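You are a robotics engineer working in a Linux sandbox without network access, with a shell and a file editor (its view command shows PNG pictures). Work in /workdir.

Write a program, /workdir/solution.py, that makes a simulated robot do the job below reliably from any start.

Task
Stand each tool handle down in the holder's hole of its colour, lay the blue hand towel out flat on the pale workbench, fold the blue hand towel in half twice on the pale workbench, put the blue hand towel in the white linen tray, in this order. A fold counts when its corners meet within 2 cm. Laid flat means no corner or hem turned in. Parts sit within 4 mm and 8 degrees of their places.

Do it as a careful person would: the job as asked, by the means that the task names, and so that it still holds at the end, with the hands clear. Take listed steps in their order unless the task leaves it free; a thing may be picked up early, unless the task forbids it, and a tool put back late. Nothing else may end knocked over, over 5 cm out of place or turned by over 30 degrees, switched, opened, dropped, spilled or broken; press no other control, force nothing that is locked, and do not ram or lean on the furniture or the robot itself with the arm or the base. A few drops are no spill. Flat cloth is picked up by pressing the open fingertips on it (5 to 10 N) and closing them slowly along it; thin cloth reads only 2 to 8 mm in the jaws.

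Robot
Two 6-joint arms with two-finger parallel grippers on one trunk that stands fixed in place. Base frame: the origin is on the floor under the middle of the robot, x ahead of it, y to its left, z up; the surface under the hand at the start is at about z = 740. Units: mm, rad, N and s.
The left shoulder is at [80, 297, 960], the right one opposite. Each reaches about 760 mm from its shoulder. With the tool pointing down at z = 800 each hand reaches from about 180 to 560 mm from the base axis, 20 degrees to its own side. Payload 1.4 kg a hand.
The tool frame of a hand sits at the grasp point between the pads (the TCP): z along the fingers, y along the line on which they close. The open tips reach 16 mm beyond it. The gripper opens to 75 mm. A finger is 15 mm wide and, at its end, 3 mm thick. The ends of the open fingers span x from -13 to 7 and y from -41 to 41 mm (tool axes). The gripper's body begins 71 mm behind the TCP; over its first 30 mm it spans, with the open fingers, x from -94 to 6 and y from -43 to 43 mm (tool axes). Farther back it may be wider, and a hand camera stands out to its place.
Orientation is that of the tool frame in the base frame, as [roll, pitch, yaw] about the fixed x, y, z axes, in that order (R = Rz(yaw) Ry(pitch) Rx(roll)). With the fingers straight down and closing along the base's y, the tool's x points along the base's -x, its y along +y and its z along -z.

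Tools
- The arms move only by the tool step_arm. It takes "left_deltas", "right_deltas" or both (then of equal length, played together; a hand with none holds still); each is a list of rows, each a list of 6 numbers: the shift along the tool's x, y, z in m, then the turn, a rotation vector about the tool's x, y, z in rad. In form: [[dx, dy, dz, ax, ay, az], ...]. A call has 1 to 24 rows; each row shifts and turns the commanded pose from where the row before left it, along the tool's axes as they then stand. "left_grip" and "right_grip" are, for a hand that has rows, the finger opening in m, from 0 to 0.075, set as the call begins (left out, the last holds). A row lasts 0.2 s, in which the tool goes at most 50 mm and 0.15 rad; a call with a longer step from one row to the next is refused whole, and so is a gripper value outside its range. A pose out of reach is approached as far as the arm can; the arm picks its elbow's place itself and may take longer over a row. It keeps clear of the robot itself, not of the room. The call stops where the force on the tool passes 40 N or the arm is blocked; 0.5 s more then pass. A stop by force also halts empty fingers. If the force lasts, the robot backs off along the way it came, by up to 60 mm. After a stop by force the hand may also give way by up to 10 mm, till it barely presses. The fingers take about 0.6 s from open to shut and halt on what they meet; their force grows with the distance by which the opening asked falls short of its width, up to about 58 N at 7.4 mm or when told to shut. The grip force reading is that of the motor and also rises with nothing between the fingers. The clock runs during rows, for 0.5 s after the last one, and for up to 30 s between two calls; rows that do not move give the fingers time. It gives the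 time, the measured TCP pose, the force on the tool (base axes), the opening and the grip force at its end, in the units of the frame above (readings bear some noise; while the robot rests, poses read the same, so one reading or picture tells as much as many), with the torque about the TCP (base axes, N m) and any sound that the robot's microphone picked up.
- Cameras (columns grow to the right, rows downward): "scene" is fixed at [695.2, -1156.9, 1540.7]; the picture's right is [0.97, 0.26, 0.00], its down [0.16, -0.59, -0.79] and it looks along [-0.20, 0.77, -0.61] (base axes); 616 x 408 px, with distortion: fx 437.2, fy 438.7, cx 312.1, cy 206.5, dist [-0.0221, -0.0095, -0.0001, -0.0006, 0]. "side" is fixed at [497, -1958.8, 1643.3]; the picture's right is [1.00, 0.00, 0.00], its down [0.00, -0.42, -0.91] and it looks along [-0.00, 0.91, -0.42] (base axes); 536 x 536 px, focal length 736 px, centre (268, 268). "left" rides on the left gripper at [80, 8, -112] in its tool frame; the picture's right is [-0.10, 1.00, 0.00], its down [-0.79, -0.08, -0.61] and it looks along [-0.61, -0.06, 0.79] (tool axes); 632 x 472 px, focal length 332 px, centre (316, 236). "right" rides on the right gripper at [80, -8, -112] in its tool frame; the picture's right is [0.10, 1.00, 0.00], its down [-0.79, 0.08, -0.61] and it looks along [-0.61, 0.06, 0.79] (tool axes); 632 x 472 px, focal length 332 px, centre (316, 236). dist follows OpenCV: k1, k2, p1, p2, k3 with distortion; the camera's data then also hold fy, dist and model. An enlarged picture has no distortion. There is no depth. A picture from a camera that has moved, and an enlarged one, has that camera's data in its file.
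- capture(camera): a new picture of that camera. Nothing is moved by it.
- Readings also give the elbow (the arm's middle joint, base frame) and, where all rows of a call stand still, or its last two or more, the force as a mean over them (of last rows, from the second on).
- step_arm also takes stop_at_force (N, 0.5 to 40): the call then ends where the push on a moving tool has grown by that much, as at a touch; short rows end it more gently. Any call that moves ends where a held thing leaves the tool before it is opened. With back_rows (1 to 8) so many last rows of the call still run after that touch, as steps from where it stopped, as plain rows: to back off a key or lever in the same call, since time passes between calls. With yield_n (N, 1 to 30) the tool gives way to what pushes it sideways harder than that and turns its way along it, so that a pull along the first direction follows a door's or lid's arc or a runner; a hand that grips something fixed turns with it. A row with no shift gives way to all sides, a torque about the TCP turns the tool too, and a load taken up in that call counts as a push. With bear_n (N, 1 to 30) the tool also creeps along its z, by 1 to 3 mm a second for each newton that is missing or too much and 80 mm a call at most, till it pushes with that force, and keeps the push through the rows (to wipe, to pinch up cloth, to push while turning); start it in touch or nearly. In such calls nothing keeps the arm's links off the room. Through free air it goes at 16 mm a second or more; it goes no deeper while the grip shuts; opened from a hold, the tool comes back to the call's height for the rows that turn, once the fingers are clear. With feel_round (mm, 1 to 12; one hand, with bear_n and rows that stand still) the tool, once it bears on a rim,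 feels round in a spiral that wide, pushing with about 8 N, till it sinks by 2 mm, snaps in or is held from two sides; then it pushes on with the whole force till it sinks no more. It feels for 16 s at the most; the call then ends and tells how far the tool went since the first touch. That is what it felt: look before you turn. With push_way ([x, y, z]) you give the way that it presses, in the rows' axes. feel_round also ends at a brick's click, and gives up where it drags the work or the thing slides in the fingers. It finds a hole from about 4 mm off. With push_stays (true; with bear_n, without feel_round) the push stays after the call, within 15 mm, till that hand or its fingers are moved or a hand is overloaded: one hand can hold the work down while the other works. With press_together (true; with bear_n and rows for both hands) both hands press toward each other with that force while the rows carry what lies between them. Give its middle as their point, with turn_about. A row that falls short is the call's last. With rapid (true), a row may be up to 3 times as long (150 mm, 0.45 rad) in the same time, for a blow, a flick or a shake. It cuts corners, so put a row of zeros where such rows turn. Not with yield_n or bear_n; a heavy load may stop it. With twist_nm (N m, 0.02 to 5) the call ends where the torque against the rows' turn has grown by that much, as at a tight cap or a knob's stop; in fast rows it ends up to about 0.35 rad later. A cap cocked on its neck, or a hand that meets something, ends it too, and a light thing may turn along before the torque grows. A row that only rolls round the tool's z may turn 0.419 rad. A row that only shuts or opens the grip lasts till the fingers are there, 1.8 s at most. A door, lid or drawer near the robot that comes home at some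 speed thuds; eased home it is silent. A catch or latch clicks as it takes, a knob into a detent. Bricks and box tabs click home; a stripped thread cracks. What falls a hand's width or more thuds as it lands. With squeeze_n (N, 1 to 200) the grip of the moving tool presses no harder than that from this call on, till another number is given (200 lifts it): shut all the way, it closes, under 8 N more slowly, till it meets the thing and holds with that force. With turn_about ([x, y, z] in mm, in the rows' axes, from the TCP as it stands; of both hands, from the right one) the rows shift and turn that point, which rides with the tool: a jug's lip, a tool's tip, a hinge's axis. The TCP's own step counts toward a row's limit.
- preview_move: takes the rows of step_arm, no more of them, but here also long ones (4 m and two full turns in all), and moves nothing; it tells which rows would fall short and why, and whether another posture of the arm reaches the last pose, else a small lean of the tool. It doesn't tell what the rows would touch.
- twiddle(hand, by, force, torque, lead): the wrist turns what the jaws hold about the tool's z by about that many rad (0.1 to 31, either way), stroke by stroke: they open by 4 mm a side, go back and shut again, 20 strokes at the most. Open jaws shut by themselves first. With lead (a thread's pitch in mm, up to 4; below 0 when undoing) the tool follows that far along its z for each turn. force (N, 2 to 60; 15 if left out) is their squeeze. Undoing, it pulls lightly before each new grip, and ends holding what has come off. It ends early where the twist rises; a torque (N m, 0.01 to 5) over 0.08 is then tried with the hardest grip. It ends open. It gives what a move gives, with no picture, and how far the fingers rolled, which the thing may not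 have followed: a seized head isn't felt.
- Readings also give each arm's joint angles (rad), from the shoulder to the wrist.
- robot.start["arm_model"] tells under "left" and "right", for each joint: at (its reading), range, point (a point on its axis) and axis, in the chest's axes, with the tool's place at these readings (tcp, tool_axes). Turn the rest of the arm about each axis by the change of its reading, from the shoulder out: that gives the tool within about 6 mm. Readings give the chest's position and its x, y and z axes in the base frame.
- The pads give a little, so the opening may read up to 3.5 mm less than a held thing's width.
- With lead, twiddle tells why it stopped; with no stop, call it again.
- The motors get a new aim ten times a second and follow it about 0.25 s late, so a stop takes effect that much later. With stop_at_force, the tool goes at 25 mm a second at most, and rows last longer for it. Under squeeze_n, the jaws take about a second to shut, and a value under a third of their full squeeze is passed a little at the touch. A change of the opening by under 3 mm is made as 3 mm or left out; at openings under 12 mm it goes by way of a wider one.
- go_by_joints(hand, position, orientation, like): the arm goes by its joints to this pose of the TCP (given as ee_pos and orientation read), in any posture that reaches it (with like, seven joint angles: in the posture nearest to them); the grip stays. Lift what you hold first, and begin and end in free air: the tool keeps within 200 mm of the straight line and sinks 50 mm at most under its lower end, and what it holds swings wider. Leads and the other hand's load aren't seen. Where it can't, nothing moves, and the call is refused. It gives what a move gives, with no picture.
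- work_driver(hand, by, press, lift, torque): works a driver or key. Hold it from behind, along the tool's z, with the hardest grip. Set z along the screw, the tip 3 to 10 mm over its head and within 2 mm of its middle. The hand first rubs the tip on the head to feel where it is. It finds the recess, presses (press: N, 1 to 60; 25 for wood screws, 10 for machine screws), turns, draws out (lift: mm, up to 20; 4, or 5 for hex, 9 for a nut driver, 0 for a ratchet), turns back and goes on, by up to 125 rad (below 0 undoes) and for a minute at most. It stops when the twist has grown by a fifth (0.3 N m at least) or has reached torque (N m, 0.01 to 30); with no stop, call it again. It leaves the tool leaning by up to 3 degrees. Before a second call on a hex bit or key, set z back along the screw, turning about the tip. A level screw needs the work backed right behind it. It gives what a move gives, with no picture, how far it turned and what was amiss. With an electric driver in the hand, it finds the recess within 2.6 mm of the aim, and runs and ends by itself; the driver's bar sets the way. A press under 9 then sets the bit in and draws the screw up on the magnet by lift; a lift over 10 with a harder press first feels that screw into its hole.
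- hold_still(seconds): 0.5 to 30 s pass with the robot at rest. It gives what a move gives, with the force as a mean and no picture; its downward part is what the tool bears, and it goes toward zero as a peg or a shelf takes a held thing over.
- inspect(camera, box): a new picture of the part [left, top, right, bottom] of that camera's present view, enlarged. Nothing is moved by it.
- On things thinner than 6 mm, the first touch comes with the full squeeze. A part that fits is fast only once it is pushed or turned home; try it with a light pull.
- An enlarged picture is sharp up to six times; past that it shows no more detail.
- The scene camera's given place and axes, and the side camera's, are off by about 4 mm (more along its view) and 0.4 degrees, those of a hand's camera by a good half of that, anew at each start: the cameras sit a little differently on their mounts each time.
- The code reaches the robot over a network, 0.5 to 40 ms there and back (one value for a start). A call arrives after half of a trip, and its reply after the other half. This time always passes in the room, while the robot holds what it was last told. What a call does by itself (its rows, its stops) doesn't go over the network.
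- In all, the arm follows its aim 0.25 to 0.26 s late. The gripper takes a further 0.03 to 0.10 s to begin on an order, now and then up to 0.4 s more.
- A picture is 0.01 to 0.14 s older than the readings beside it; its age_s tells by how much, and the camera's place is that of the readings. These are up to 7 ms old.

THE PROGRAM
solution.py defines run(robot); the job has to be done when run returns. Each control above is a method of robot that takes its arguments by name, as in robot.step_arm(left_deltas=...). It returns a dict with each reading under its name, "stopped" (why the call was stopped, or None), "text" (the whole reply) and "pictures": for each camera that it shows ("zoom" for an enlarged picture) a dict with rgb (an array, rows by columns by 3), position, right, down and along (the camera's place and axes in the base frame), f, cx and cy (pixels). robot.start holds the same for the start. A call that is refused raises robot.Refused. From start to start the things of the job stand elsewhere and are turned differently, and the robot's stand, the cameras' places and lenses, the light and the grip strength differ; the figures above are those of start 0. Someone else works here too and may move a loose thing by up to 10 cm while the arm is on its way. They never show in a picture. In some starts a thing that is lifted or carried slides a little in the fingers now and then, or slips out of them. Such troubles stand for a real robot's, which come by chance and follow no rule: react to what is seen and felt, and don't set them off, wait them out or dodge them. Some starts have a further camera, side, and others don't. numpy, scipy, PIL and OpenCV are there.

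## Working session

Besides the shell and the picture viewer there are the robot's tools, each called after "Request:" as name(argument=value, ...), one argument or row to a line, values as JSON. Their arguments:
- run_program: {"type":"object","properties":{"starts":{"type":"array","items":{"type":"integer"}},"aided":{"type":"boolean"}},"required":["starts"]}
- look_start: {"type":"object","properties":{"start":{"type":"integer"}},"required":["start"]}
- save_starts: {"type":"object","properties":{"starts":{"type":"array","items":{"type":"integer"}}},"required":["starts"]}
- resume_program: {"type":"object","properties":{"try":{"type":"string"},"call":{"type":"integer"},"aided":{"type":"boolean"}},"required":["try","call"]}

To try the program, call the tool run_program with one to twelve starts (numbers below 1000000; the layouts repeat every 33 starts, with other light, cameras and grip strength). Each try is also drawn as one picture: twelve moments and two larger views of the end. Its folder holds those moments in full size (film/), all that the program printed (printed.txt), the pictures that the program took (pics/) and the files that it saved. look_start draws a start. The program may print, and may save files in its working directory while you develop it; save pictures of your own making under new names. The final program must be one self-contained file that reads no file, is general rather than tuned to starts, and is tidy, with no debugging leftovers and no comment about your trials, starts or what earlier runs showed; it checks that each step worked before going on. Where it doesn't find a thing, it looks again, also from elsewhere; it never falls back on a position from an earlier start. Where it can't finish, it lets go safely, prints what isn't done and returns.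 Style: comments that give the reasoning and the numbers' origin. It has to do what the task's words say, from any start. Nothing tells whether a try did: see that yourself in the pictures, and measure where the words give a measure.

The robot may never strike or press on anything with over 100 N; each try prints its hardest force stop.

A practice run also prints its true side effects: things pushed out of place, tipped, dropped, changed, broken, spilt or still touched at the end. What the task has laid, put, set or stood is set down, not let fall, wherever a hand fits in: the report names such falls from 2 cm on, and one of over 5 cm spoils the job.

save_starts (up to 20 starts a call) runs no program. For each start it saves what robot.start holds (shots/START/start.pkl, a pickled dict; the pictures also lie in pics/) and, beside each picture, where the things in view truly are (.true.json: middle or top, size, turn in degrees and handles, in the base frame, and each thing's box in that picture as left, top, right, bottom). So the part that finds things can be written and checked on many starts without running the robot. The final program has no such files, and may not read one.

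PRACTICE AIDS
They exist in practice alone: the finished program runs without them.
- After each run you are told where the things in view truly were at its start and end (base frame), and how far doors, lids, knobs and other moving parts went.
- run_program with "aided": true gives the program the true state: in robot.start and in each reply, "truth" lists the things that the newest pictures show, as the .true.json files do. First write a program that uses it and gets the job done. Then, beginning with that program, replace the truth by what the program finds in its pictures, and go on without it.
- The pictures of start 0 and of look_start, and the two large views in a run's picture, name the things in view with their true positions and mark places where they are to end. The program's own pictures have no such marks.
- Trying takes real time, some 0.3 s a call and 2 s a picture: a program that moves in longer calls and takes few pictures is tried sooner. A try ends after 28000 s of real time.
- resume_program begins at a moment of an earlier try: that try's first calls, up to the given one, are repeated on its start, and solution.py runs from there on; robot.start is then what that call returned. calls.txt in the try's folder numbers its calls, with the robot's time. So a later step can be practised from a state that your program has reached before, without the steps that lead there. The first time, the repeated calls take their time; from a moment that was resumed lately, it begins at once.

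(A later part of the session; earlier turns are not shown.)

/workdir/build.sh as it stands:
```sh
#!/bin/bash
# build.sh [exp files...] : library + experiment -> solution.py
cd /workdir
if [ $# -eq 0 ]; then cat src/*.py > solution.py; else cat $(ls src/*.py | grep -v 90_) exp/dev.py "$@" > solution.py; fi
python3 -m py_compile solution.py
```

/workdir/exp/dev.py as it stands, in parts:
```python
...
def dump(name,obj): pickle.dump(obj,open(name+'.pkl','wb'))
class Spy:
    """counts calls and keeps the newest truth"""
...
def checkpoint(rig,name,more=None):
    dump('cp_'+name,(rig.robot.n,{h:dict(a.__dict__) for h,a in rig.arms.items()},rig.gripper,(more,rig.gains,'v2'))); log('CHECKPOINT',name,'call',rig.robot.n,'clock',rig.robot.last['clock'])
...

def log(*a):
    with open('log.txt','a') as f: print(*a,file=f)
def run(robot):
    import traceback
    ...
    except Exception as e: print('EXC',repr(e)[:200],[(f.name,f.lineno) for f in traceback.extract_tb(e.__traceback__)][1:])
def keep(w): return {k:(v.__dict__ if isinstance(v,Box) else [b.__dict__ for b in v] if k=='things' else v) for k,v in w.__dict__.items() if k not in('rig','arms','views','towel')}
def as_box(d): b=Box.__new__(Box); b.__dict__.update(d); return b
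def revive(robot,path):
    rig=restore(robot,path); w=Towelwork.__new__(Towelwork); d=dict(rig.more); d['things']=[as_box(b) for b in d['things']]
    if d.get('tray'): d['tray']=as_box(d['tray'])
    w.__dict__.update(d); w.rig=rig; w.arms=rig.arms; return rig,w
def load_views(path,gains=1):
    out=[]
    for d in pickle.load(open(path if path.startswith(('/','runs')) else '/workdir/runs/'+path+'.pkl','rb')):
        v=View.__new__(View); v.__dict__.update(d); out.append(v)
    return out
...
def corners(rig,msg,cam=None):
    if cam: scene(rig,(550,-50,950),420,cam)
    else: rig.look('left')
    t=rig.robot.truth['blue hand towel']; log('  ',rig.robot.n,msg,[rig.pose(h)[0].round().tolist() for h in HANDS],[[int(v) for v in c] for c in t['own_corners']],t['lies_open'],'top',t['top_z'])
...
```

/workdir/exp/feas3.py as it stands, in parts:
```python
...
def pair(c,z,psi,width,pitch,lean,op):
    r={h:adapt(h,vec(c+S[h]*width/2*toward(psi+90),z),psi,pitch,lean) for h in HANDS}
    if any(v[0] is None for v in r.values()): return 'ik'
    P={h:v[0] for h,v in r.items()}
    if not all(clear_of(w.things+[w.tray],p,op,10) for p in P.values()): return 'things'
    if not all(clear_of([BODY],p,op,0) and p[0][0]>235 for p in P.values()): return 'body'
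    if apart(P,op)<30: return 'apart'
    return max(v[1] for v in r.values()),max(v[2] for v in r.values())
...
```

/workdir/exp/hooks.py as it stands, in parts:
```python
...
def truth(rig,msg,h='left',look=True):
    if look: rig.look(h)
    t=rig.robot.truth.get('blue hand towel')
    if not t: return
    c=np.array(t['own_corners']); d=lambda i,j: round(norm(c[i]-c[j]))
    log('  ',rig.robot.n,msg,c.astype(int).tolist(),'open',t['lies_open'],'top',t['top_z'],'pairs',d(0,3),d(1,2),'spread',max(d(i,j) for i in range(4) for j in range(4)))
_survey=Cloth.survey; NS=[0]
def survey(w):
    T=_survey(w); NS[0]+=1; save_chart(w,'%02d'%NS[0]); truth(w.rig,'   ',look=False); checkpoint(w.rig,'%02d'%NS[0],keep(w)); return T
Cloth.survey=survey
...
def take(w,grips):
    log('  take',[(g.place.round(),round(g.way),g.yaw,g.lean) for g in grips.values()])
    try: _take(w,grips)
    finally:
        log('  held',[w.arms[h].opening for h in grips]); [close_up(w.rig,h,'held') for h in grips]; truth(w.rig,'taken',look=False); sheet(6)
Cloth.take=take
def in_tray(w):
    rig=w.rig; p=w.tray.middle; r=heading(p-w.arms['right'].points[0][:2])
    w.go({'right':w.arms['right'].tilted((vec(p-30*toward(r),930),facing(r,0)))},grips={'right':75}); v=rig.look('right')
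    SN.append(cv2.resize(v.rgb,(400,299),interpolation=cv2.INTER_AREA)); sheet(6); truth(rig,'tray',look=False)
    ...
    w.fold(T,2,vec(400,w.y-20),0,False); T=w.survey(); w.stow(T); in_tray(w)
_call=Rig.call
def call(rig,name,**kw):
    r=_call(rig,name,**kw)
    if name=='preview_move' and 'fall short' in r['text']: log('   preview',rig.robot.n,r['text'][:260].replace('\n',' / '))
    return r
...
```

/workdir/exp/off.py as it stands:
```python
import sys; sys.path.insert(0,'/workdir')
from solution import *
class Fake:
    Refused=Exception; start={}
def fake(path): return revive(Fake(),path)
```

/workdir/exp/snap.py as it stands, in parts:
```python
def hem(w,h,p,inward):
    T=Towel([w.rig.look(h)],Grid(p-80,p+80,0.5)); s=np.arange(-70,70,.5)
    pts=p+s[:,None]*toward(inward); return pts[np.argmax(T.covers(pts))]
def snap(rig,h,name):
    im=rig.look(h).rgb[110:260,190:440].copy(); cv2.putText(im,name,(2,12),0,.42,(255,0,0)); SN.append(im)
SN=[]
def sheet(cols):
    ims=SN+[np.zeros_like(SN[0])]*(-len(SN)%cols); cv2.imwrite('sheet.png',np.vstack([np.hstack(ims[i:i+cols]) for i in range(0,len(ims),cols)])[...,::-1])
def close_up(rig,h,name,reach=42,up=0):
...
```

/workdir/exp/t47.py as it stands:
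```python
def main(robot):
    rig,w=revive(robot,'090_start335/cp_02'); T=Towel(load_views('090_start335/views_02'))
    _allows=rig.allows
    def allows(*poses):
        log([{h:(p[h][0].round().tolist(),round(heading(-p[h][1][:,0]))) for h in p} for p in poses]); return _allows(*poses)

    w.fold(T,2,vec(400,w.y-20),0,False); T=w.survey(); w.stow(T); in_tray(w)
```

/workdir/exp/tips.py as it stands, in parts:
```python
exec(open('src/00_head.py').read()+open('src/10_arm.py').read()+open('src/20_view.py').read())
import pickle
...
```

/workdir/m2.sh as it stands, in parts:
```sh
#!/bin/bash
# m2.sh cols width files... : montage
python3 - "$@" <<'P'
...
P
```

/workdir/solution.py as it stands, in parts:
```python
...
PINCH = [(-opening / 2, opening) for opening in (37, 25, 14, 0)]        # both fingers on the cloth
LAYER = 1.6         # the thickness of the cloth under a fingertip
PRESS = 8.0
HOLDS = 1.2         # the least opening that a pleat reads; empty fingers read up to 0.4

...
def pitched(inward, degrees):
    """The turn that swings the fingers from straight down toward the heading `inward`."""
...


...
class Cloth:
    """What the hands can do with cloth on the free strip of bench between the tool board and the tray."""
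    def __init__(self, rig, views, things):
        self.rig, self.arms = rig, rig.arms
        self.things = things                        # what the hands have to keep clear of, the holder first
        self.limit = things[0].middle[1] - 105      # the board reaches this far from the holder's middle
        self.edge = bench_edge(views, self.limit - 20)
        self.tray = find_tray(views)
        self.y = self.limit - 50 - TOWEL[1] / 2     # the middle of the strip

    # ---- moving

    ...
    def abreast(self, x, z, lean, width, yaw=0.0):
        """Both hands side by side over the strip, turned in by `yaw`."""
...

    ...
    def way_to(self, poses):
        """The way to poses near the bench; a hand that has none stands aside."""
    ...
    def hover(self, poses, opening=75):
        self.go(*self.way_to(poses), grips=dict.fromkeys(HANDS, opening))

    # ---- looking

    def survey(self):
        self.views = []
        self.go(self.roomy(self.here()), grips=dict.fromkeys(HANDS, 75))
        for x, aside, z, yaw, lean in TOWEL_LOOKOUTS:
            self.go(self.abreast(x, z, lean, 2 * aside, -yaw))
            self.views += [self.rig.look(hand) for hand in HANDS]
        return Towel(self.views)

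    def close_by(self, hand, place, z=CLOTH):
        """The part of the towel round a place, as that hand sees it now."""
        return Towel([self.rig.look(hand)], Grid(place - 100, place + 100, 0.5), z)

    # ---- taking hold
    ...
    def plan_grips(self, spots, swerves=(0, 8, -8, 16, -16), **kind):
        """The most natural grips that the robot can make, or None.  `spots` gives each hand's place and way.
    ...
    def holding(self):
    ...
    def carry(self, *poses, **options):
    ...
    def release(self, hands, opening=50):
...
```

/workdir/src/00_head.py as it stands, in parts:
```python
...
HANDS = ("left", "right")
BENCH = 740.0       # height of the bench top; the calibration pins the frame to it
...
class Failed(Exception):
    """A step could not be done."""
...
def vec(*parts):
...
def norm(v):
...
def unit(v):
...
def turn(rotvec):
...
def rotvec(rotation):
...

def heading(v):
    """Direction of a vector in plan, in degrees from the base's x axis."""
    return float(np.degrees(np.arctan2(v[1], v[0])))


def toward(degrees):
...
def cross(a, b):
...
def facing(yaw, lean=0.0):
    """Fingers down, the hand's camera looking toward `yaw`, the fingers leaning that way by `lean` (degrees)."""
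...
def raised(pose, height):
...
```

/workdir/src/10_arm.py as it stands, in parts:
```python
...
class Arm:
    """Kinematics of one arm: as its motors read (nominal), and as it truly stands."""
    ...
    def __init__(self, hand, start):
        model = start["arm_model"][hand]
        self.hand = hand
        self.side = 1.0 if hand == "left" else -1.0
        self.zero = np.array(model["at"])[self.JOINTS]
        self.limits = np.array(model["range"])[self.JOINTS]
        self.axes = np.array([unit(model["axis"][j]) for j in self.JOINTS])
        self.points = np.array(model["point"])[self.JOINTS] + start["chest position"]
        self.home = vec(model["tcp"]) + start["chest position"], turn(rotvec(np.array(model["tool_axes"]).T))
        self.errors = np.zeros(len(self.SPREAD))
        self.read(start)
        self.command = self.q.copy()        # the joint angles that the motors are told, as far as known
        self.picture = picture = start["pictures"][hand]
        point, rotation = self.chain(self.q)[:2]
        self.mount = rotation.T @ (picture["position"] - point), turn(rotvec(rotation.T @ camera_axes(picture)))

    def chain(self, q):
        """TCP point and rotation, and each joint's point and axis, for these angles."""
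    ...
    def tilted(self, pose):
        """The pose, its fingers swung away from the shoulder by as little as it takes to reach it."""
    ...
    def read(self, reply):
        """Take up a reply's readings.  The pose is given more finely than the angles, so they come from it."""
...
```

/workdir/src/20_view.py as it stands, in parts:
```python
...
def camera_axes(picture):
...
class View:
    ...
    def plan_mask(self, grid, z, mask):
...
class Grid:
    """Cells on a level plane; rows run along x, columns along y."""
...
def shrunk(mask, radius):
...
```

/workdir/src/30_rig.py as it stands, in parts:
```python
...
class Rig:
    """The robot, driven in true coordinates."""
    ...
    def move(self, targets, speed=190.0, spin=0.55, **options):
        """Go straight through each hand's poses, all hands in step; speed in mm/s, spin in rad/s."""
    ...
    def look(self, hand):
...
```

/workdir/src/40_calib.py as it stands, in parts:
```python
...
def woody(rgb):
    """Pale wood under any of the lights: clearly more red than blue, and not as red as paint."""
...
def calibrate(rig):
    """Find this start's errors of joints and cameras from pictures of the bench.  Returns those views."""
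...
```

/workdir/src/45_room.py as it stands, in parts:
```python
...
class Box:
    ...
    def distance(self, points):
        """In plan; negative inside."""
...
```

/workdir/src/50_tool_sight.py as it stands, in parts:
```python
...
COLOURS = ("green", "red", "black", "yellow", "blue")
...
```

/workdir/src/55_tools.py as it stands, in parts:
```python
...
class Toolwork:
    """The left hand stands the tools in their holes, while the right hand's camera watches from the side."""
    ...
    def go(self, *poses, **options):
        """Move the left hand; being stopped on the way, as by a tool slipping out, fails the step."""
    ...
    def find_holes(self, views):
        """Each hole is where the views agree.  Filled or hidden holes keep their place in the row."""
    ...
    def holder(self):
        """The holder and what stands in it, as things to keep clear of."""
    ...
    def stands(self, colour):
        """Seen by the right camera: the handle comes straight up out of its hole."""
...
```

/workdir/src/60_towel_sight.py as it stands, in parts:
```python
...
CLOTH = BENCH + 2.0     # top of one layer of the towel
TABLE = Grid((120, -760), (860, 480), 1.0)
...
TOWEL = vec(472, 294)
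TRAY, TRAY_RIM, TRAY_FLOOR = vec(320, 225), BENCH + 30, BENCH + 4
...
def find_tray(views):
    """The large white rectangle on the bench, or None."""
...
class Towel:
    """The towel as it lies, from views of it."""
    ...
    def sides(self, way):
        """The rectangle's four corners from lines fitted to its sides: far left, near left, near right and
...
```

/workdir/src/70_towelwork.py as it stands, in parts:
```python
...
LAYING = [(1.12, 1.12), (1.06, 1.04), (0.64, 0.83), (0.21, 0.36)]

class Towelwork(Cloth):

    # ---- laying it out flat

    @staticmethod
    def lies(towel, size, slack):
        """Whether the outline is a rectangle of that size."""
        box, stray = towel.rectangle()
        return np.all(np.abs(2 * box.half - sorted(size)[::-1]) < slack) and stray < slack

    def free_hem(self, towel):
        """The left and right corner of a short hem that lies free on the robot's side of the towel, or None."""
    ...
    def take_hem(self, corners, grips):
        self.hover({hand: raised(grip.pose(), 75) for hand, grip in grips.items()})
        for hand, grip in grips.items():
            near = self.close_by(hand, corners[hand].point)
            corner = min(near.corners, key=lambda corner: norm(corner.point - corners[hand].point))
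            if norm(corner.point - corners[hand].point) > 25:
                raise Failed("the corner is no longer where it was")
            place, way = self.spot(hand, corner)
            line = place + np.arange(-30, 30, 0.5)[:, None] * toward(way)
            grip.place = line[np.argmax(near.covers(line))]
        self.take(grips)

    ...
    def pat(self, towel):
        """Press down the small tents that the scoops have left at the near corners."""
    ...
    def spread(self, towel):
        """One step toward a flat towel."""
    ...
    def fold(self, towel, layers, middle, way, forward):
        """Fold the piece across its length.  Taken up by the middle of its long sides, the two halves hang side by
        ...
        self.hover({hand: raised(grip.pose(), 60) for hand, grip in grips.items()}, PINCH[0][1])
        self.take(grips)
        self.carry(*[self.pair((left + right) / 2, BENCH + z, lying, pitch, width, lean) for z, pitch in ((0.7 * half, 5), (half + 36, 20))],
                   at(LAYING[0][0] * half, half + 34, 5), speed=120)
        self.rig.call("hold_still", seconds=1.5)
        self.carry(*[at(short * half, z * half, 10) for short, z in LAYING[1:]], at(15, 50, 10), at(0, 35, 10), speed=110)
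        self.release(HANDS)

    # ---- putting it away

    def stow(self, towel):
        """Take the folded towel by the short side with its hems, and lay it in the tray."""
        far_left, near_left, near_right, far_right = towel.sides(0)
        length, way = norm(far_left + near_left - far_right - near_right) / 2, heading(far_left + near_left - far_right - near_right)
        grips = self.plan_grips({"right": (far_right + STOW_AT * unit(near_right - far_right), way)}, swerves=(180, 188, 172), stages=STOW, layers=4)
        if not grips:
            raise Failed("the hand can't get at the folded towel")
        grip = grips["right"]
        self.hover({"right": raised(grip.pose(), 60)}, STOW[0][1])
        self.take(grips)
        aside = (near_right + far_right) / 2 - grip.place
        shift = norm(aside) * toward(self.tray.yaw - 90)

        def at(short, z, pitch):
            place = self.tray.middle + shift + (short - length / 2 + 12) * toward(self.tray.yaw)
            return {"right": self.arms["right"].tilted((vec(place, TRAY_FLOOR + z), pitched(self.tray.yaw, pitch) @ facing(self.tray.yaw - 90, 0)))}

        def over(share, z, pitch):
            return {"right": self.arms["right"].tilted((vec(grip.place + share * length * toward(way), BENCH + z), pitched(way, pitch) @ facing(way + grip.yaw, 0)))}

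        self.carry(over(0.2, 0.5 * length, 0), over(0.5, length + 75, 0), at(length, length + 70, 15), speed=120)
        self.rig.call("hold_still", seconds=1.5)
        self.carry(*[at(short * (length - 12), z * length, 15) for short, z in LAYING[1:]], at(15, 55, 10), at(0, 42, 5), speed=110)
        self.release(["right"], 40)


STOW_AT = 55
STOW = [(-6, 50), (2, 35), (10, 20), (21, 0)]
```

```bash
cd /workdir && cat exp/chain.py | head -40; cat > /tmp/b.py <<'E'
exec(open('/workdir/exp/off.py').read()); rig,w=fake('090_start335/cp_02')
np.set_printoptions(precision=3)
a=w.arms['left']
for q,r in (([0.449,0.476,1.172,1.057,1.766,0.139],[0.414,0.461,1.19,1.038,1.662,0.106]),([0.5,0.624,1.046,1.06,1.546,-0.59],[0.473,0.695,0.913,1.176,1.461,-0.618]),([0.525,0.801,0.821,1.223,1.417,-1.134],[0.513,1.012,0.41,1.51,1.375,-1.161])):
    p,R=a.chain(np.array(q))[:2]; p2,R2=a.chain(np.array(r))[:2]; print(p,p2-p,rotvec(R2@R.T))
print(a.zero,a.points,a.axes,a.home)
import pickle
s=pickle.load(open('/workdir/shots/0/start.pkl','rb')); print(s['arm_model']['left']); print(s['left_joint angles'],s['left_ee_pos'])
E
python3 /tmp/b.py
```

```text
import numpy as np, cv2
def sim(way,L=465,n=24,mu=0.6,drag=0.3,lag=0.1,extra=1.0,dt=0.002,bend=0.02):
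    """way: list of (x,z) per 0.2 s row, first = start (tip position)"""
    way=np.array(way,float); l=L/n
    P=np.array([way[0]+[0,-l*i] for i in range(n+1)]); V=np.zeros_like(P); h=way[0].copy(); out=[]
    T=0.2*(len(way)-1)+extra; ts=np.arange(len(way))*0.2
    w=np.ones(n+1); w[0]=0
    for k in range(int(T/dt)):
        t=k*dt; aim=np.array([np.interp(t,ts,way[:,i]) for i in range(2)]); h+=(aim-h)*dt/lag
        V[:,1]-=9810*dt; V*=1-drag*dt
        Q=P+V*dt; Q[0]=h
        pen=np.zeros(n+1)
        for it in range(12):
            for par in (0,1):
                a=np.arange(par,n,2); d=Q[a+1]-Q[a]; ln=np.linalg.norm(d,axis=1,keepdims=True); c=(ln-l)*d/ln/(w[a]+w[a+1])[:,None]
                Q[a]+=c*w[a,None]; Q[a+1]-=c*w[a+1,None]
            p=np.maximum(741-Q[:,1],0); p[0]=0; Q[:,1]+=p; pen+=p
        c=Q[:-2]+Q[2:]-2*Q[1:-1]; f=bend*c*0.05; Q[1:-1]+=2*f; Q[2:]-=f; Q[1:-2]-=f[1:]
        dx=Q[:,0]-P[:,0]; Q[:,0]-=np.clip(dx,-mu*pen,mu*pen)
        V=(Q-P)/dt; P=Q
        if k%int(0.1/dt)==0: out.append(P.copy())
    return out
def draw(out):
    im=np.full((560,900,3),255,np.uint8)
    for i,P in enumerate(out):
        c=cv2.applyColorMap(np.array([[int(255*i/len(out))]],np.uint8),cv2.COLORMAP_JET)[0,0].tolist()
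        cv2.polylines(im,[np.c_[P[:,0]-100,1280-P[:,1]].astype(np.int32)],False,c,1,cv2.LINE_AA)
    e=np.array([P[-1] for P in out]); k=np.argmax(e[:,1]<742.5)
    cv2.putText(im,f'touch t={k*.1:.1f} x={e[k,0]:.0f} max {e[:,0].max():.0f} end {e[-1,0]:.0f}',(10,20),0,.6,(0,0,0))
    return im
def rows(pts,v):
    out=[np.array(pts[0],float)]
    for p,vv in zip(pts[1:],v):
        a=out[-1]; n=vv
        out+=[a+(np.array(p)-a)*(i+1)/n for i in range(n)]
    return out
if __name__=='__main__':
    W=[rows([(510,1222),(650,1222),(650,1130),(270,745)],[3,2,12]),
       rows([(420,1222),(660,1222),(660,1080),(270,745)],[3,2,10]),
       rows([(420,1222),(660,1222),(680,1130),(620,950),(270,745)],[3,1,2,8]),
[ 477.842  127.724 1001.323] [ 0.269 -0.074  0.434] [-0.077  0.023 -0.039]
[497.028  84.344 974.47 ] [ 0.022 -0.099 -0.036] [-0.036  0.078 -0.031]
[509.182  55.824 952.072] [-0.275 -0.484  0.464] [ 0.011  0.088 -0.024]
[0.112 0.003 1.817 1.319 1.562 0.11 ] [[  60.   299.9  919.2]
 [  79.9  297.6  960.1]
 [  80.7  297.5 1224.1]
 [ 331.4  269.4 1221.6]
 [ 370.8  265.  1147.7]
 [ 331.6  269.1 1112.3]] [[ 0.     0.    -1.   ]
 [ 0.111  0.994  0.   ]
 [ 0.111  0.994  0.   ]
 [ 0.111  0.994  0.   ]
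 [ 0.994 -0.111  0.002]
 [-0.001  0.009  1.   ]] (array([287.7, 268. , 981.3]), array([[-1.   ,  0.   ,  0.001],
       [-0.   ,  0.995, -0.1  ],
       [-0.001, -0.1  , -0.995]]))
{'at': [0.15272, 0.05393, 0.0, 1.75615, 1.3186, 1.5605, 0.15149], 'range': [[-2.58309, 3.01942], [-1.53589, 2.05949], [0.0, 0.0], [0.03491, 3.05433], [-1.53589, 1.53589], [0.03491, 3.10669], [-2.05949, 2.05949]], 'point': [[60.0, 300.0, -40.9], [79.8, 296.9, 0.0], [79.8, 296.9, 0.0], [93.8, 294.8, 263.6], [343.1, 256.4, 263.8], [383.1, 250.3, 190.3], [344.5, 255.8, 154.5]], 'axis': [[0.0, 0.0, -1.0], [0.1521, 0.9884, 0.0], [0.0, 0.0, 0.0], [0.1521, 0.9884, 0.0], [0.1521, 0.9884, 0.0], [0.9883, -0.1521, 0.0129], [-0.0112, 0.0121, 0.9999]], 'slides': [False, False, False, False, False, False, False], 'tcp': [301.9, 254.3, 23.1], 'tool_axes': [[-0.9999, 0.0013, -0.0112], [0.0014, 0.9999, -0.0121], [0.0112, -0.0121, -0.9999]]}
[0.154, 0.054, 0.0, 1.756, 1.318, 1.56, 0.152] [302.0, 254.1, 983.0]
```

```bash
cd /workdir && cat > /tmp/b.py <<'E'
exec(open('/workdir/exp/off.py').read())
import pickle,glob
np.set_printoptions(precision=3)
out=[]
for n in range(33):
    s=pickle.load(open(f'/workdir/shots/{n}/start.pkl','rb'))
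    out.append((n,[round(norm(Arm(h,s).home[1]-np.array(s['arm_model'][h]['tool_axes']).T)/1.414,3) for h in HANDS]))
print(out)
seen=set()
for f in sorted(glob.glob('/workdir/runs/*/cp_*.pkl')):
    n=f.split('start')[1].split('/')[0]
    if n in seen: continue
    seen.add(n); arms=pickle.load(open(f,'rb'))[1]
    print(n,[round(norm(np.cross(d['home'][1][:,2],d['axes'][5])),3) for d in arms.values()],end='; ')
E
python3 /tmp/b.py; cat src/40_calib.py
```

```text
[(0, [0.003, 0.012]), (1, [0.018, 0.012]), (2, [0.005, 0.012]), (3, [0.008, 0.012]), (4, [0.012, 0.011]), (5, [0.028, 0.008]), (6, [0.006, 0.011]), (7, [0.008, 0.01]), (8, [0.002, 0.027]), (9, [0.006, 0.009]), (10, [0.007, 0.014]), (11, [0.015, 0.005]), (12, [0.003, 0.006]), (13, [0.002, 0.012]), (14, [0.01, 0.011]), (15, [0.003, 0.004]), (16, [0.012, 0.21]), (17, [0.002, 0.013]), (18, [0.006, 0.009]), (19, [0.005, 0.026]), (20, [0.007, 0.005]), (21, [0.009, 0.009]), (22, [0.022, 0.009]), (23, [0.003, 0.029]), (24, [0.004, 0.013]), (25, [0.008, 0.009]), (26, [0.002, 0.003]), (27, [0.016, 0.011]), (28, [0.04, 0.009]), (29, [0.035, 0.009]), (30, [0.008, 0.019]), (31, [0.008, 0.005]), (32, [0.033, 0.009])]
1 [0.011, 0.01]; 0 [0.003, 0.011]; 2 [0.002, 0.011]; 3 [0.008, 0.011]; 10 [0.006, 0.013]; 11 [0.007, 0.0]; 12 [0.003, 0.001]; 13 [0.002, 0.01]; 14 [0.006, 0.011]; 15 [0.003, 0.001]; 4 [0.012, 0.01]; 5 [0.028, 0.002]; 6 [0.006, 0.011]; 7 [0.008, 0.008]; 8 [0.001, 0.026]; 9 [0.006, 0.007]; 100 [0.012, 0.011]; 133 [0.008, 0.054]; 166 [0.006, 0.001]; 199 [0.008, 0.003]; 34 [0.007, 0.011]; 67 [0.001, 0.011]; 198 [0.004, 0.01]; 232 [0.009, 0.01]; 266 [0.006, 0.0]; 300 [0.007, 0.011]; 334 [0.014, 0.002]; 372 [0.004, 0.002]; 200 [0.006, 0.002]; 201 [0.007, 0.0]; 202 [0.007, 0.009]; 203 [0.009, 0.01]; 330 [0.0, 0.001];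 332 [0.008, 0.005]; 333 [0.033, 0.026]; 335 [0.091, 0.009]; 337 [0.018, 0.009]; 339 [0.019, 0.007]; 
# ---------------------------------------------------------------- calibration

# Where the left hand goes to look at the bench (x, y, z, yaw, lean).  The postures span those of the job
# and stay 100 mm over anything on the bench.  The right hand takes them mirrored and half a round later,
# so that the hands are never both near the middle.
SURVEY = [(330, 300, 900, -85, -20), (440, 280, 920, -10, 30), (330, 250, 1000, 0, 0), (400, 220, 900, 60, 0),
          (330, 130, 960, 20, 0), (440, 70, 910, -20, 20), (290, 60, 910, -50, 0), (420, 150, 920, -70, 5)]
FINGERTIPS = np.array([[4.8, -39.7, TIP], [4.8, 39.7, TIP]])      # the open tips' corners that the camera sees


def woody(rgb):
    """Pale wood under any of the lights: clearly more red than blue, and not as red as paint."""
    red, green, blue = np.moveaxis(rgb.astype(np.float32) + 1, -1, 0)
    return (red > 1.25 * blue) & (green > 1.12 * blue) & (green > 0.7 * red) & (red > 60)


def gripper_outline(pictures):
    """The gripper is what stays dark or grey while the room passes behind it.  Returns its mask and its two tips."""
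    stack = np.array([picture["rgb"][..., :3] for picture in pictures])
    bright = np.percentile(stack.max(axis=3), 70, axis=0)
    level = (np.median(bright[-60:, 250:380]) + np.median(bright[:150])) / 2
    colourless = np.ptp(stack, axis=3).max(axis=0) < 30        # facets that catch the light
    mask = patches(cv2.morphologyEx(((bright < level) | colourless).astype(np.uint8), cv2.MORPH_OPEN, disc(1)))[0]
    middle = int(pictures[0]["cx"])
    tips = []
    for first, part in ((0, mask[:, :middle]), (middle, mask[:, middle:])):
        rows, columns = np.nonzero(part)
        tips.append((first + columns[rows <= rows.min() + 1].mean(), rows.min()))
    mask[:np.min(tips, axis=0)[1].astype(int) - 2] = False
    holes = ndimage.binary_fill_holes(np.pad(mask, ((0, 1), (0, 0)), constant_values=True))[:-1]
    return grown(holes, 3), np.array(tips)


def bench_features(view):
    """SIFT features of the picture laid onto the bench, where grain looks alike from every side."""
    grid = Grid(view.position[:2] - 400, view.position[:2] + 400, 1.0)
    plan, seen = view.plan(grid)
    seen &= np.linalg.norm(grid.places() - view.position[:2], axis=2) < 1.7 * (view.position[2] - BENCH)
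    grey = np.log(cv2.cvtColor(plan, cv2.COLOR_RGB2GRAY).astype(np.float32) + 10)
    weight = seen.astype(np.float32)
    detail = grey - cv2.blur(grey * weight, (21, 21)) / np.maximum(cv2.blur(weight, (21, 21)), 1e-3)
    left, top, width, height = cv2.boundingRect(seen.astype(np.uint8))
    crop = np.s_[top:top + height, left:left + width]
    image = np.clip(128 + 600 * detail * weight, 0, 255).astype(np.uint8)[crop]
    sift = cv2.SIFT_create(0, 3, 0.02, 12)
    found = {key.pt: key for key in sift.detect(image, shrunk(seen, 4).astype(np.uint8)[crop])}
    keys = sorted(found.values(), key=lambda key: -key.response)[:1500]
    for key in keys:
        key.angle = 0       # the plan's turn is known to a few degrees
    keys, descriptors = sift.compute(image, keys)
    pixels = np.array([key.pt for key in keys]) + (left, top)
    places = grid.place(pixels)
    rays = (np.column_stack([places, np.full(len(places), BENCH)]) - view.position) @ view.axes
    # Only open, pale wood is the bench top itself: the tool board is darker, and its rest is crossed by tools.
    smooth = cv2.medianBlur(plan, 9)
    wood = woody(smooth) & seen
    pale = wood & (smooth[..., 1] > 0.72 * np.percentile(np.r_[smooth[..., 1][wood], 0], 85))
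    on_wood = shrunk(pale | ~seen, 18)[tuple(pixels.astype(int).T[::-1])]
    descriptors /= np.linalg.norm(descriptors, axis=1, keepdims=True) + 1e-6
    return places.astype(np.float32), rays / rays[:, 2:], descriptors, on_wood


def match_features(a, b):
    """Index pairs of features that look alike and agree on one warp of the plan."""
    likeness = a[2] @ b[2].T
    for axis in range(2):       # 6 degrees and 25 mm of error shift a feature by less than this
        likeness[np.abs(a[0][:, axis, None] - b[0][:, axis]) > 80] = 0
    rows, best = np.arange(len(likeness)), likeness.argmax(axis=1)
    first = likeness[rows, best]
    likeness[rows, best] = 0
    clear = (1 - first < 0.65 * (1 - likeness.max(axis=1))) & (first > 0.7)
    pairs = np.column_stack([rows[clear], best[clear]])
    if len(pairs) < 15:
        return pairs[:0]
    agree = cv2.findHomography(a[0][pairs[:, 0]], b[0][pairs[:, 1]], cv2.RANSAC, 5.0)[1]
    pairs = pairs[agree.ravel() > 0] if agree is not None else pairs[:0]
    return pairs[::max(1, len(pairs) // 80)] if len(pairs) >= 12 else pairs[:0]


def fit_errors(arms, shots):
    """Fit both arms' errors to the shots, each (hand, link angles, picture).  Returns the gripper masks."""
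    outlines = {hand: gripper_outline([shot[2] for shot in shots if shot[0] == hand]) for hand in HANDS}
    features = [bench_features(View(picture, arms[hand].camera_pose(arms[hand].true_pose(links)), outlines[hand][0]))
                for hand, links, picture in shots]
    matches = []
    for i, j in itertools.combinations(range(len(shots)), 2):
        a, b = match_features(features[i], features[j]).T
        matches.append((np.full(len(a), i), np.full(len(a), j), features[i][1][a], features[j][1][b], features[i][3][a] & features[j][3][b]))
    first, second, rays_first, rays_second, on_wood = map(np.concatenate, zip(*matches))
    if min(np.bincount(np.r_[first, second], minlength=len(shots))[[s[0] == hand for s in shots]].sum()
           for hand in HANDS) < 300:
        raise Failed("the hand cameras see too little of the bench to calibrate the arms")
    lens = {hand: picture for hand, _, picture in shots}

    def misfits(x):
        errors = dict(zip(HANDS, x.reshape(2, -1) * Arm.SPREAD))
        poses = [arms[hand].camera_pose(arms[hand].true_pose(links, errors[hand]), errors[hand]) for hand, links, _ in shots]
        positions, axes = (np.array(part) for part in zip(*poses))
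        slopes, hits = [], []
        for index, rays in ((first, rays_first), (second, rays_second)):
            rays = np.einsum("nij,nj->ni", axes[index], rays)
            slopes.append(rays[:, :2] / rays[:, 2:])
            hits.append(positions[index, :2] + slopes[-1] * (BENCH - positions[index, 2:]))
        # Two sights of one thing meet the bench at the same place, or, if it stands higher, apart along
        # `way` only.  The gaps are scaled to a 300 mm high camera, lest a shrunk world fit best.
        gap = (hits[0] - hits[1]) * 600 / (positions[first, 2:] + positions[second, 2:] - 2 * BENCH)
        way = (slopes[0] - slopes[1]) / (np.linalg.norm(slopes[0] - slopes[1], axis=1, keepdims=True) + 1e-6)
        seen = np.r_[gap[:, 0] * way[:, 1] - gap[:, 1] * way[:, 0], (gap * way).sum(axis=1)[on_wood]]
        tips = [View(lens[hand], arms[hand].true_mount(errors[hand])).project(FINGERTIPS) - outlines[hand][1]
                for hand in HANDS]
        return seen, np.r_[np.ravel(tips) / 0.7, x]

    x = np.zeros(2 * len(Arm.SPREAD))
    for scale in (30, 15, 8, 4, 2, 1.5, 1, 1, 1, 1):
        seen, priors = misfits(x)
        # Matches of one picture share that picture's error, so about thirty of them count as one.
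        weights = np.r_[1 / np.sqrt(30 * (scale ** 2 + seen ** 2)), np.ones(len(priors))]
        now = np.r_[seen, priors]
        jacobian = np.array([np.concatenate(misfits(x + 1e-3 * e)) - now for e in np.eye(len(x))]).T * 1e3
        x -= np.linalg.lstsq(jacobian * weights[:, None], now * weights, rcond=None)[0]
    misfit = float(np.median(np.abs(misfits(x)[0])))
    for hand, errors in zip(HANDS, x.reshape(2, -1)):
        arms[hand].errors = errors * Arm.SPREAD
    return {hand: outlines[hand][0] for hand in HANDS}, misfit


def calibrate(rig):
    """Find this start's errors of joints and cameras from pictures of the bench.  Returns those views."""
    shots = [(hand, rig.arms[hand].links(), rig.robot.start["pictures"][hand]) for hand in HANDS]
    for k in range(len(SURVEY)):
        x, y, z, yaw, lean = SURVEY[k]
        left = vec(x, y, z), facing(yaw, lean)
        x, y, z, yaw, lean = SURVEY[(k + len(SURVEY) // 2) % len(SURVEY)]
        rig.move({"left": left, "right": (vec(x, -y, z), facing(-yaw, lean))}, grips={hand: 75 for hand in HANDS})
        shots += [(hand, rig.arms[hand].links(), rig.call("capture", camera=hand)["pictures"][hand]) for hand in HANDS]
    rig.gripper, misfit = fit_errors(rig.arms, shots)
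    for hand in HANDS:      # the gripper's body is a neutral grey; it is made to read 48
        body = [picture["rgb"][-70:-5, 200:450, :3] for seen_by, _, picture in shots if seen_by == hand]
        rig.gains[hand] = 48 / np.mean(body, axis=(0, 1, 2))
    print(f"calibrated: pictures agree within {misfit:.2f} mm")
    arms = rig.arms
    return [View(picture, arms[hand].camera_pose(arms[hand].true_pose(links)), rig.gripper[hand], rig.gains[hand])
            for hand, links, picture in shots]
```

```bash
cd /workdir && python3 - <<'E'
p='src/00_head.py'; s=open(p).read()
s=s.replace('''def heading(v):''','''def squared(matrix):
    """The rotation nearest to a matrix whose entries were rounded."""
    left, _, right = np.linalg.svd(matrix)
    return left @ right


def heading(v):''')
open(p,'w').write(s)
p='src/10_arm.py'; s=open(p).read()
s=s.replace('turn(rotvec(np.array(model["tool_axes"]).T))','squared(np.array(model["tool_axes"]).T)').replace('turn(rotvec(rotation.T @ camera_axes(picture)))','squared(rotation.T @ camera_axes(picture))')
open(p,'w').write(s)
E
./build.sh exp/snap.py exp/hooks.py exp/t47.py; cat > /tmp/b.py <<'E'
exec(open('/workdir/exp/off.py').read())
import pickle,glob
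np.set_printoptions(precision=4)
for n in (0,5,16,28):
    s=pickle.load(open(f'/workdir/shots/{n}/start.pkl','rb'))
    for h in HANDS:
        a=Arm(h,s); print(n,h,a.q-np.array(s[h+'_joint angles'])[Arm.JOINTS],a.mount[0],rotvec(a.mount[1]))
E
python3 /tmp/b.py; cat runs/079_start332/log.txt runs/079_start330/log.txt runs/079_start337/log.txt | cut -c1-220; ./m2.sh 6 300 runs/079_start330/chart*.png runs/079_start332/chart*.png runs/079_start337/chart*.png
```

```text
0 left [-0.0004  0.0012 -0.001   0.0017  0.0008  0.0001] [  79.0032    7.5793 -111.5907] [-0.497  -0.5494  1.601 ]
0 right [ 0.     -0.0003  0.0016 -0.0008 -0.0001  0.0014] [  79.0602   -8.5262 -112.4387] [-0.5333 -0.4843  1.4147]
5 left [ 0.0004  0.0004  0.0001 -0.0013  0.0004  0.001 ] [  78.7671    7.6128 -111.8854] [-0.494  -0.548   1.6018]
5 right [-0.0007 -0.0021  0.0014 -0.001   0.0003 -0.0013] [  78.9194   -7.8921 -112.4026] [-0.5312 -0.4852  1.4151]
16 left [ 0.0004  0.0023 -0.0019  0.0006 -0.0007 -0.001 ] [  79.8712    8.1341 -111.3577] [-0.4972 -0.5481  1.6016]
16 right [ 0.0004 -0.0008  0.0001 -0.0005 -0.0005 -0.0001] [  79.6307   -7.2249 -112.2827] [-0.5336 -0.484   1.4158]
28 left [ 0.0006 -0.0001  0.0001  0.0004 -0.      0.0021] [  79.1493    7.3086 -111.8062] [-0.495  -0.5485  1.6012]
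28 right [-0.0005  0.0003 -0.0001  0.0011  0.0015  0.002 ] [  79.4929   -8.597  -112.242 ] [-0.5332 -0.4827  1.4144]
CHECKPOINT cal call 24 clock 21.5
edge 169.5 y -60.95399136571535 tray (array([ 414.8, -439. ]), -5.440330505371094)
  slide [ 324.6 -285.8] [474.5 -97.2] [285.  106.3]
CHECKPOINT cal call 24 clock 21.6
edge 217.5 y -68.64080919385589 tray (array([ 453. , -448.4]), -19.29004669189453)
  slide [212.2 -86.3] [ 368.6 -292.3] [287.5 -26.4]
   0 55 open 0.35 top 793.0 rect [ 391.3 -155.5] -25 [275.5 192.4] stray 41 area 48064.0 edges [102, 170, 273, 229]
CHECKPOINT slid call 55 clock 77.9
  grips None
CHECKPOINT cal call 24 clock 20.9
edge 181.5 y 38.54466093994915 tray (array([ 375., -346.]), 0.0)
  slide [177.8  20.5] [ 333.1 -184.4] [285.   89.4]
   0 52 open 0.32 top 791.0 rect [368.7 -18.5] -78 [245.7 198.2] stray 54 area 43366.0 edges [100, 178, 281, 212]
CHECKPOINT slid call 52 clock 65.3
  grips [(array([288.6, 100.2]), -20, -90.0, 8), (array([ 298. , -143.4]), 17, 90.0, 8)]
    left [297.1 119.4] 86 0.3 [291.6 104.4] -20
    right [ 299.5 -161.2] 87 0.6 [ 294.  -146.2] 18
   ! 66 ['stopped in row 4 (left hand): the held thing left the tool; the commanded pose is now the measured one']
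  held [0.0, 2.9][ WARN:0@0.030] global loadsave.cpp:275 findDecoder imread_('runs/079_start332/chart*.png'): can't open/read file: check file path/integrity
Traceback (most recent call last):
  File "<stdin>", line 3, in <module>
AttributeError: 'NoneType' object has no attribute 'shape'
```

View /tmp/m.png

```text
The path /tmp/m.png does not exist. Please provide a valid path.
```

```bash
cd /workdir && python3 - <<'E'
p='src/65_towel.py'; s=open(p).read()
s=s.replace('''PRESS = 8.0
''','''STACK = [(-6, 50), (2, 35), (10, 20), (21, 0)]      # a wider scoop, for the four layers of the folded towel
PRESS = 8.0
''').replace('''LAYER = 1.6         # the thickness of the cloth under a fingertip
STACK = [(-6, 50), (2, 35), (10, 20), (21, 0)]      # a wider scoop, for the four layers of the folded towel
''','''STACK = [(-6, 50), (2, 35), (10, 20), (21, 0)]      # a wider scoop, for the four layers of the folded towel
LAYER = 1.6         # the thickness of the cloth under a fingertip
''')
s=s.replace('''        self.go(*self.way_to(poses), grips=dict.fromkeys(HANDS, opening))

    # ---- looking
''','''        """Go to poses over the towel, and see that nobody has moved it meanwhile: no wood shows where it lay."""
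        self.go(*self.way_to(poses), grips=dict.fromkeys(HANDS, opening))
        self.near = {hand: self.rig.look(hand) for hand in poses}
        for view in self.near.values():
            if (view.plan_mask(TABLE, CLOTH, shrunk(woody(view.rgb), 2)) & shrunk(self.towel.mask, 14)).sum() > 500:
                raise Failed("the towel has been moved")

    # ---- looking
''')
s=s.replace('''        return Towel(self.views)

    def close_by(self, hand, place, z=CLOTH):
        """The part of the towel round a place, as that hand sees it now."""
        return Towel([self.rig.look(hand)], Grid(place - 100, place + 100, 0.5), z)
''','''        self.tray = find_tray(self.views) or self.tray
        self.towel = Towel(self.views)
''')
s=s.replace('''        self.y = self.limit - 50 - TOWEL[1] / 2     # the middle of the strip
''','''        self.y = self.limit - 50 - TOWEL[1] / 2     # the middle of the strip
        self.towel, self.views, self.near = None, [], {}        # from the last survey, and from over the grips
''')
open(p,'w').write(s)

p='src/70_towelwork.py'; s=open(p).read()
s=s.replace('''            near = self.close_by(hand, corners[hand].point)
            corner = min(near.corners, key=lambda corner: norm(corner.point - corners[hand].point))
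            if norm(corner.point - corners[hand].point) > 25:
''','''            point = corners[hand].point
            near = Towel([self.near[hand]], Grid(point - 100, point + 100, 0.5))
            corner = min(near.corners, key=lambda corner: norm(corner.point - point), default=None)
            if not corner or norm(corner.point - point) > 25:
''')
s=s[:s.index("    # ---- putting it away")]
s+='''    # ---- putting it away

    def look_in_tray(self):
        """Two views from over the tray, which also tell where it now stands."""
        arm, views = self.arms["right"], []
        for x in (330, 480):
            place = vec(x, self.tray.middle[1] + 30 if self.tray else -430)
            pose = arm.tilted((vec(place, 1000), facing(heading(place - arm.points[0][:2]), 0)))
            self.go(*self.way_to({"right": pose})[1:], grips={"right": 75})
            views.append(self.rig.look("right"))
        self.tray = find_tray(views) or self.tray
        if not self.tray:
            raise Failed("the tray is nowhere to be seen")
        return views

    def stow(self, towel):
        """Scoop up the folded towel by the short side with its hems, near the corners so that they stay together,
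        and lay it along the tray."""
        self.look_in_tray()
        far_left, near_left, near_right, far_right = towel.sides(0)
        along = (far_left + near_left - far_right - near_right) / 2
        length, way = norm(along), heading(along)
        grips = self.plan_grips({"right": (far_right + 55 * unit(near_right - far_right), way)},
                                swerves=(180, 188, 172), stages=STACK, layers=4)
        if not grips:
            raise Failed("the hand can't get at the folded towel")
        grip, arm = grips["right"], self.arms["right"]
        aside = norm((near_right + far_right) / 2 - grip.place)

        def over(share, z):
            return {"right": arm.tilted((vec(grip.place + share * along, BENCH + z), facing(way + grip.yaw)))}

        def at(short, z, pitch):
            yaw = self.tray.yaw
            place = self.tray.middle + aside * toward(yaw - 90) + (short - length / 2 + 12) * toward(yaw)
            return {"right": arm.tilted((vec(place, TRAY_FLOOR + z), pitched(yaw, pitch) @ facing(yaw - 90)))}

        self.hover({"right": raised(grip.pose(), 60)}, STACK[0][1])
        self.take(grips)
        self.carry(over(0.2, 0.5 * length), over(0.5, length + 75), at(length, length + 70, 15), speed=120)
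        self.rig.call("hold_still", seconds=1.5)
        self.carry(*[at(short * (length - 12), z * length, 15) for short, z in LAYING[1:]], at(15, 55, 10), at(0, 42, 5), speed=110)
        self.release(["right"], 40)

    def in_tray(self):
        views = self.look_in_tray()
        try:
            return self.tray.distance(Towel(views, z=TRAY_FLOOR + 3).rim).max() < 5
        except Failed:
            return False

    # ---- the whole job

    def let_go(self):
        """After a failed step: cloth that is still held is laid down, trailing away from the robot."""
        hands = self.holding()
        if hands and max(self.rig.pose(hand)[0][2] for hand in hands) > BENCH + 70:
            for x, z, pitch in ((520, 1150, 60), (480, 960, 40), (self.edge + 120, 800, 5)):
                poses = self.pair(vec(x, self.y), z, 0, pitch, 220)
                self.rig.move({hand: poses[hand] if hand in hands else self.abreast(330, 1000, 10, 640)[hand] for hand in HANDS}, speed=140)
        self.release(HANDS)

    def run(self):
        """Look, and take the next step from how the towel lies.  Returns the steps that aren't done."""
        done, patted = 0, False
        for _ in range(20):
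            try:
                self.survey()
                towel = self.towel
                done = next((k + 1 for k in range(min(done + 1, len(SHAPES))) if self.lies(towel, SHAPES[k], 14)), 0)
                if done == 0:
                    patted = False
                    self.spread(towel)
                elif done == 1 and not patted:
                    patted = True
                    self.pat(towel)
                elif done == 1:
                    self.fold(towel, 1, vec(max(430, self.edge + 195), self.limit - 220), 52, forward=True)
                elif done == 2:
                    self.fold(towel, 2, vec(400, self.y - 20), 0, forward=False)
                else:
                    self.stow(towel)
                    if self.in_tray():
                        return []
            except Failed as failure:
                print(f"the towel: {failure}")
                self.let_go()
        return STEPS[done:]
'''
s=s.replace('''

class Towelwork(Cloth):
''','''STEPS = ["lay the towel out flat", "fold the towel once", "fold the towel twice", "put the towel in the tray"]
SHAPES = [TOWEL, TOWEL / (2, 1), TOWEL / 2]


class Towelwork(Cloth):
''',1)
open(p,'w').write(s)
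open('src/90_run.py','w').write('''

# ---------------------------------------------------------------- the job

def run(robot):
    rig = Rig(robot)
    undone = [f"stand the {colour} tool in its hole" for colour in COLOURS] + STEPS
    try:
        views = calibrate(rig)
        tools = Toolwork(rig, views)
        undone = [f"stand the {colour} tool in its hole" for colour in tools.run()] + STEPS
        if tools.holes:
            undone = undone[:-len(STEPS)] + Towelwork(rig, views, tools.holder()).run()
    except Failed as failure:
        print(f"stopped: {failure}")
    print("not done: " + "; ".join(undone) if undone else "all done")
''')
p='exp/hooks.py'; s=open(p).read()
s=s.replace("T=_survey(w); NS","_survey(w); T=w.towel; NS")
s=s[:s.index('def in_tray(w):')]+'''_lit=Towelwork.look_in_tray
def lit(w):
    vs=_lit(w); NS[0]+=1; dump('views_t%02d'%NS[0],[v.__dict__ for v in vs]); log('  tray',w.tray.middle,round(w.tray.yaw)); truth(w.rig,'tray',look=False)
    SN.append(cv2.resize(vs[0].rgb,(400,299),interpolation=cv2.INTER_AREA)); sheet(6); return vs
Towelwork.look_in_tray=lit
def begin(robot):
    rig=Rig(Spy(robot)); views=calibrate(rig); checkpoint(rig,'cal'); dump('views_cal',[w.__dict__ for w in views])
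    tw=Toolwork(rig,views); tw.find_holes(views); return rig,Towelwork(rig,views,tw.holder())
def again(robot,path):
    rig,w=revive(robot,path); w.views=load_views(path.replace('cp_','views_')); w.towel=Towel(w.views); return rig,w
'''+s[s.index('_call=Rig.call'):]+'''_print=print
def print(*a): _print(*a); log('PRINT',*a)
'''
open(p,'w').write(s)
p='exp/dev.py'; s=open(p).read()
s=s.replace("('rig','arms','views','towel')","('rig','arms','views','towel','near')")
s=s.replace("def log(*a):\n    with open('log.txt','a') as f: print(*a,file=f)","def log(*a):\n    with open('log.txt','a') as f: f.write(' '.join(map(str,a))+'\\n')")
open(p,'w').write(s)
open('exp/t50.py','w').write('''LIMIT=8
_s2=Cloth.survey
def s2(w):
    if NS[0]>=LIMIT: raise RuntimeError('enough')
    _s2(w)
Cloth.survey=s2
def main(robot):
    rig,w=begin(robot); log('edge',w.edge,'limit',w.limit,'tray',w.tray and (w.tray.middle,w.tray.yaw)); print('left over',w.run())
''')
E
./build.sh exp/snap.py exp/hooks.py exp/t50.py
```

```text
(no output)
```

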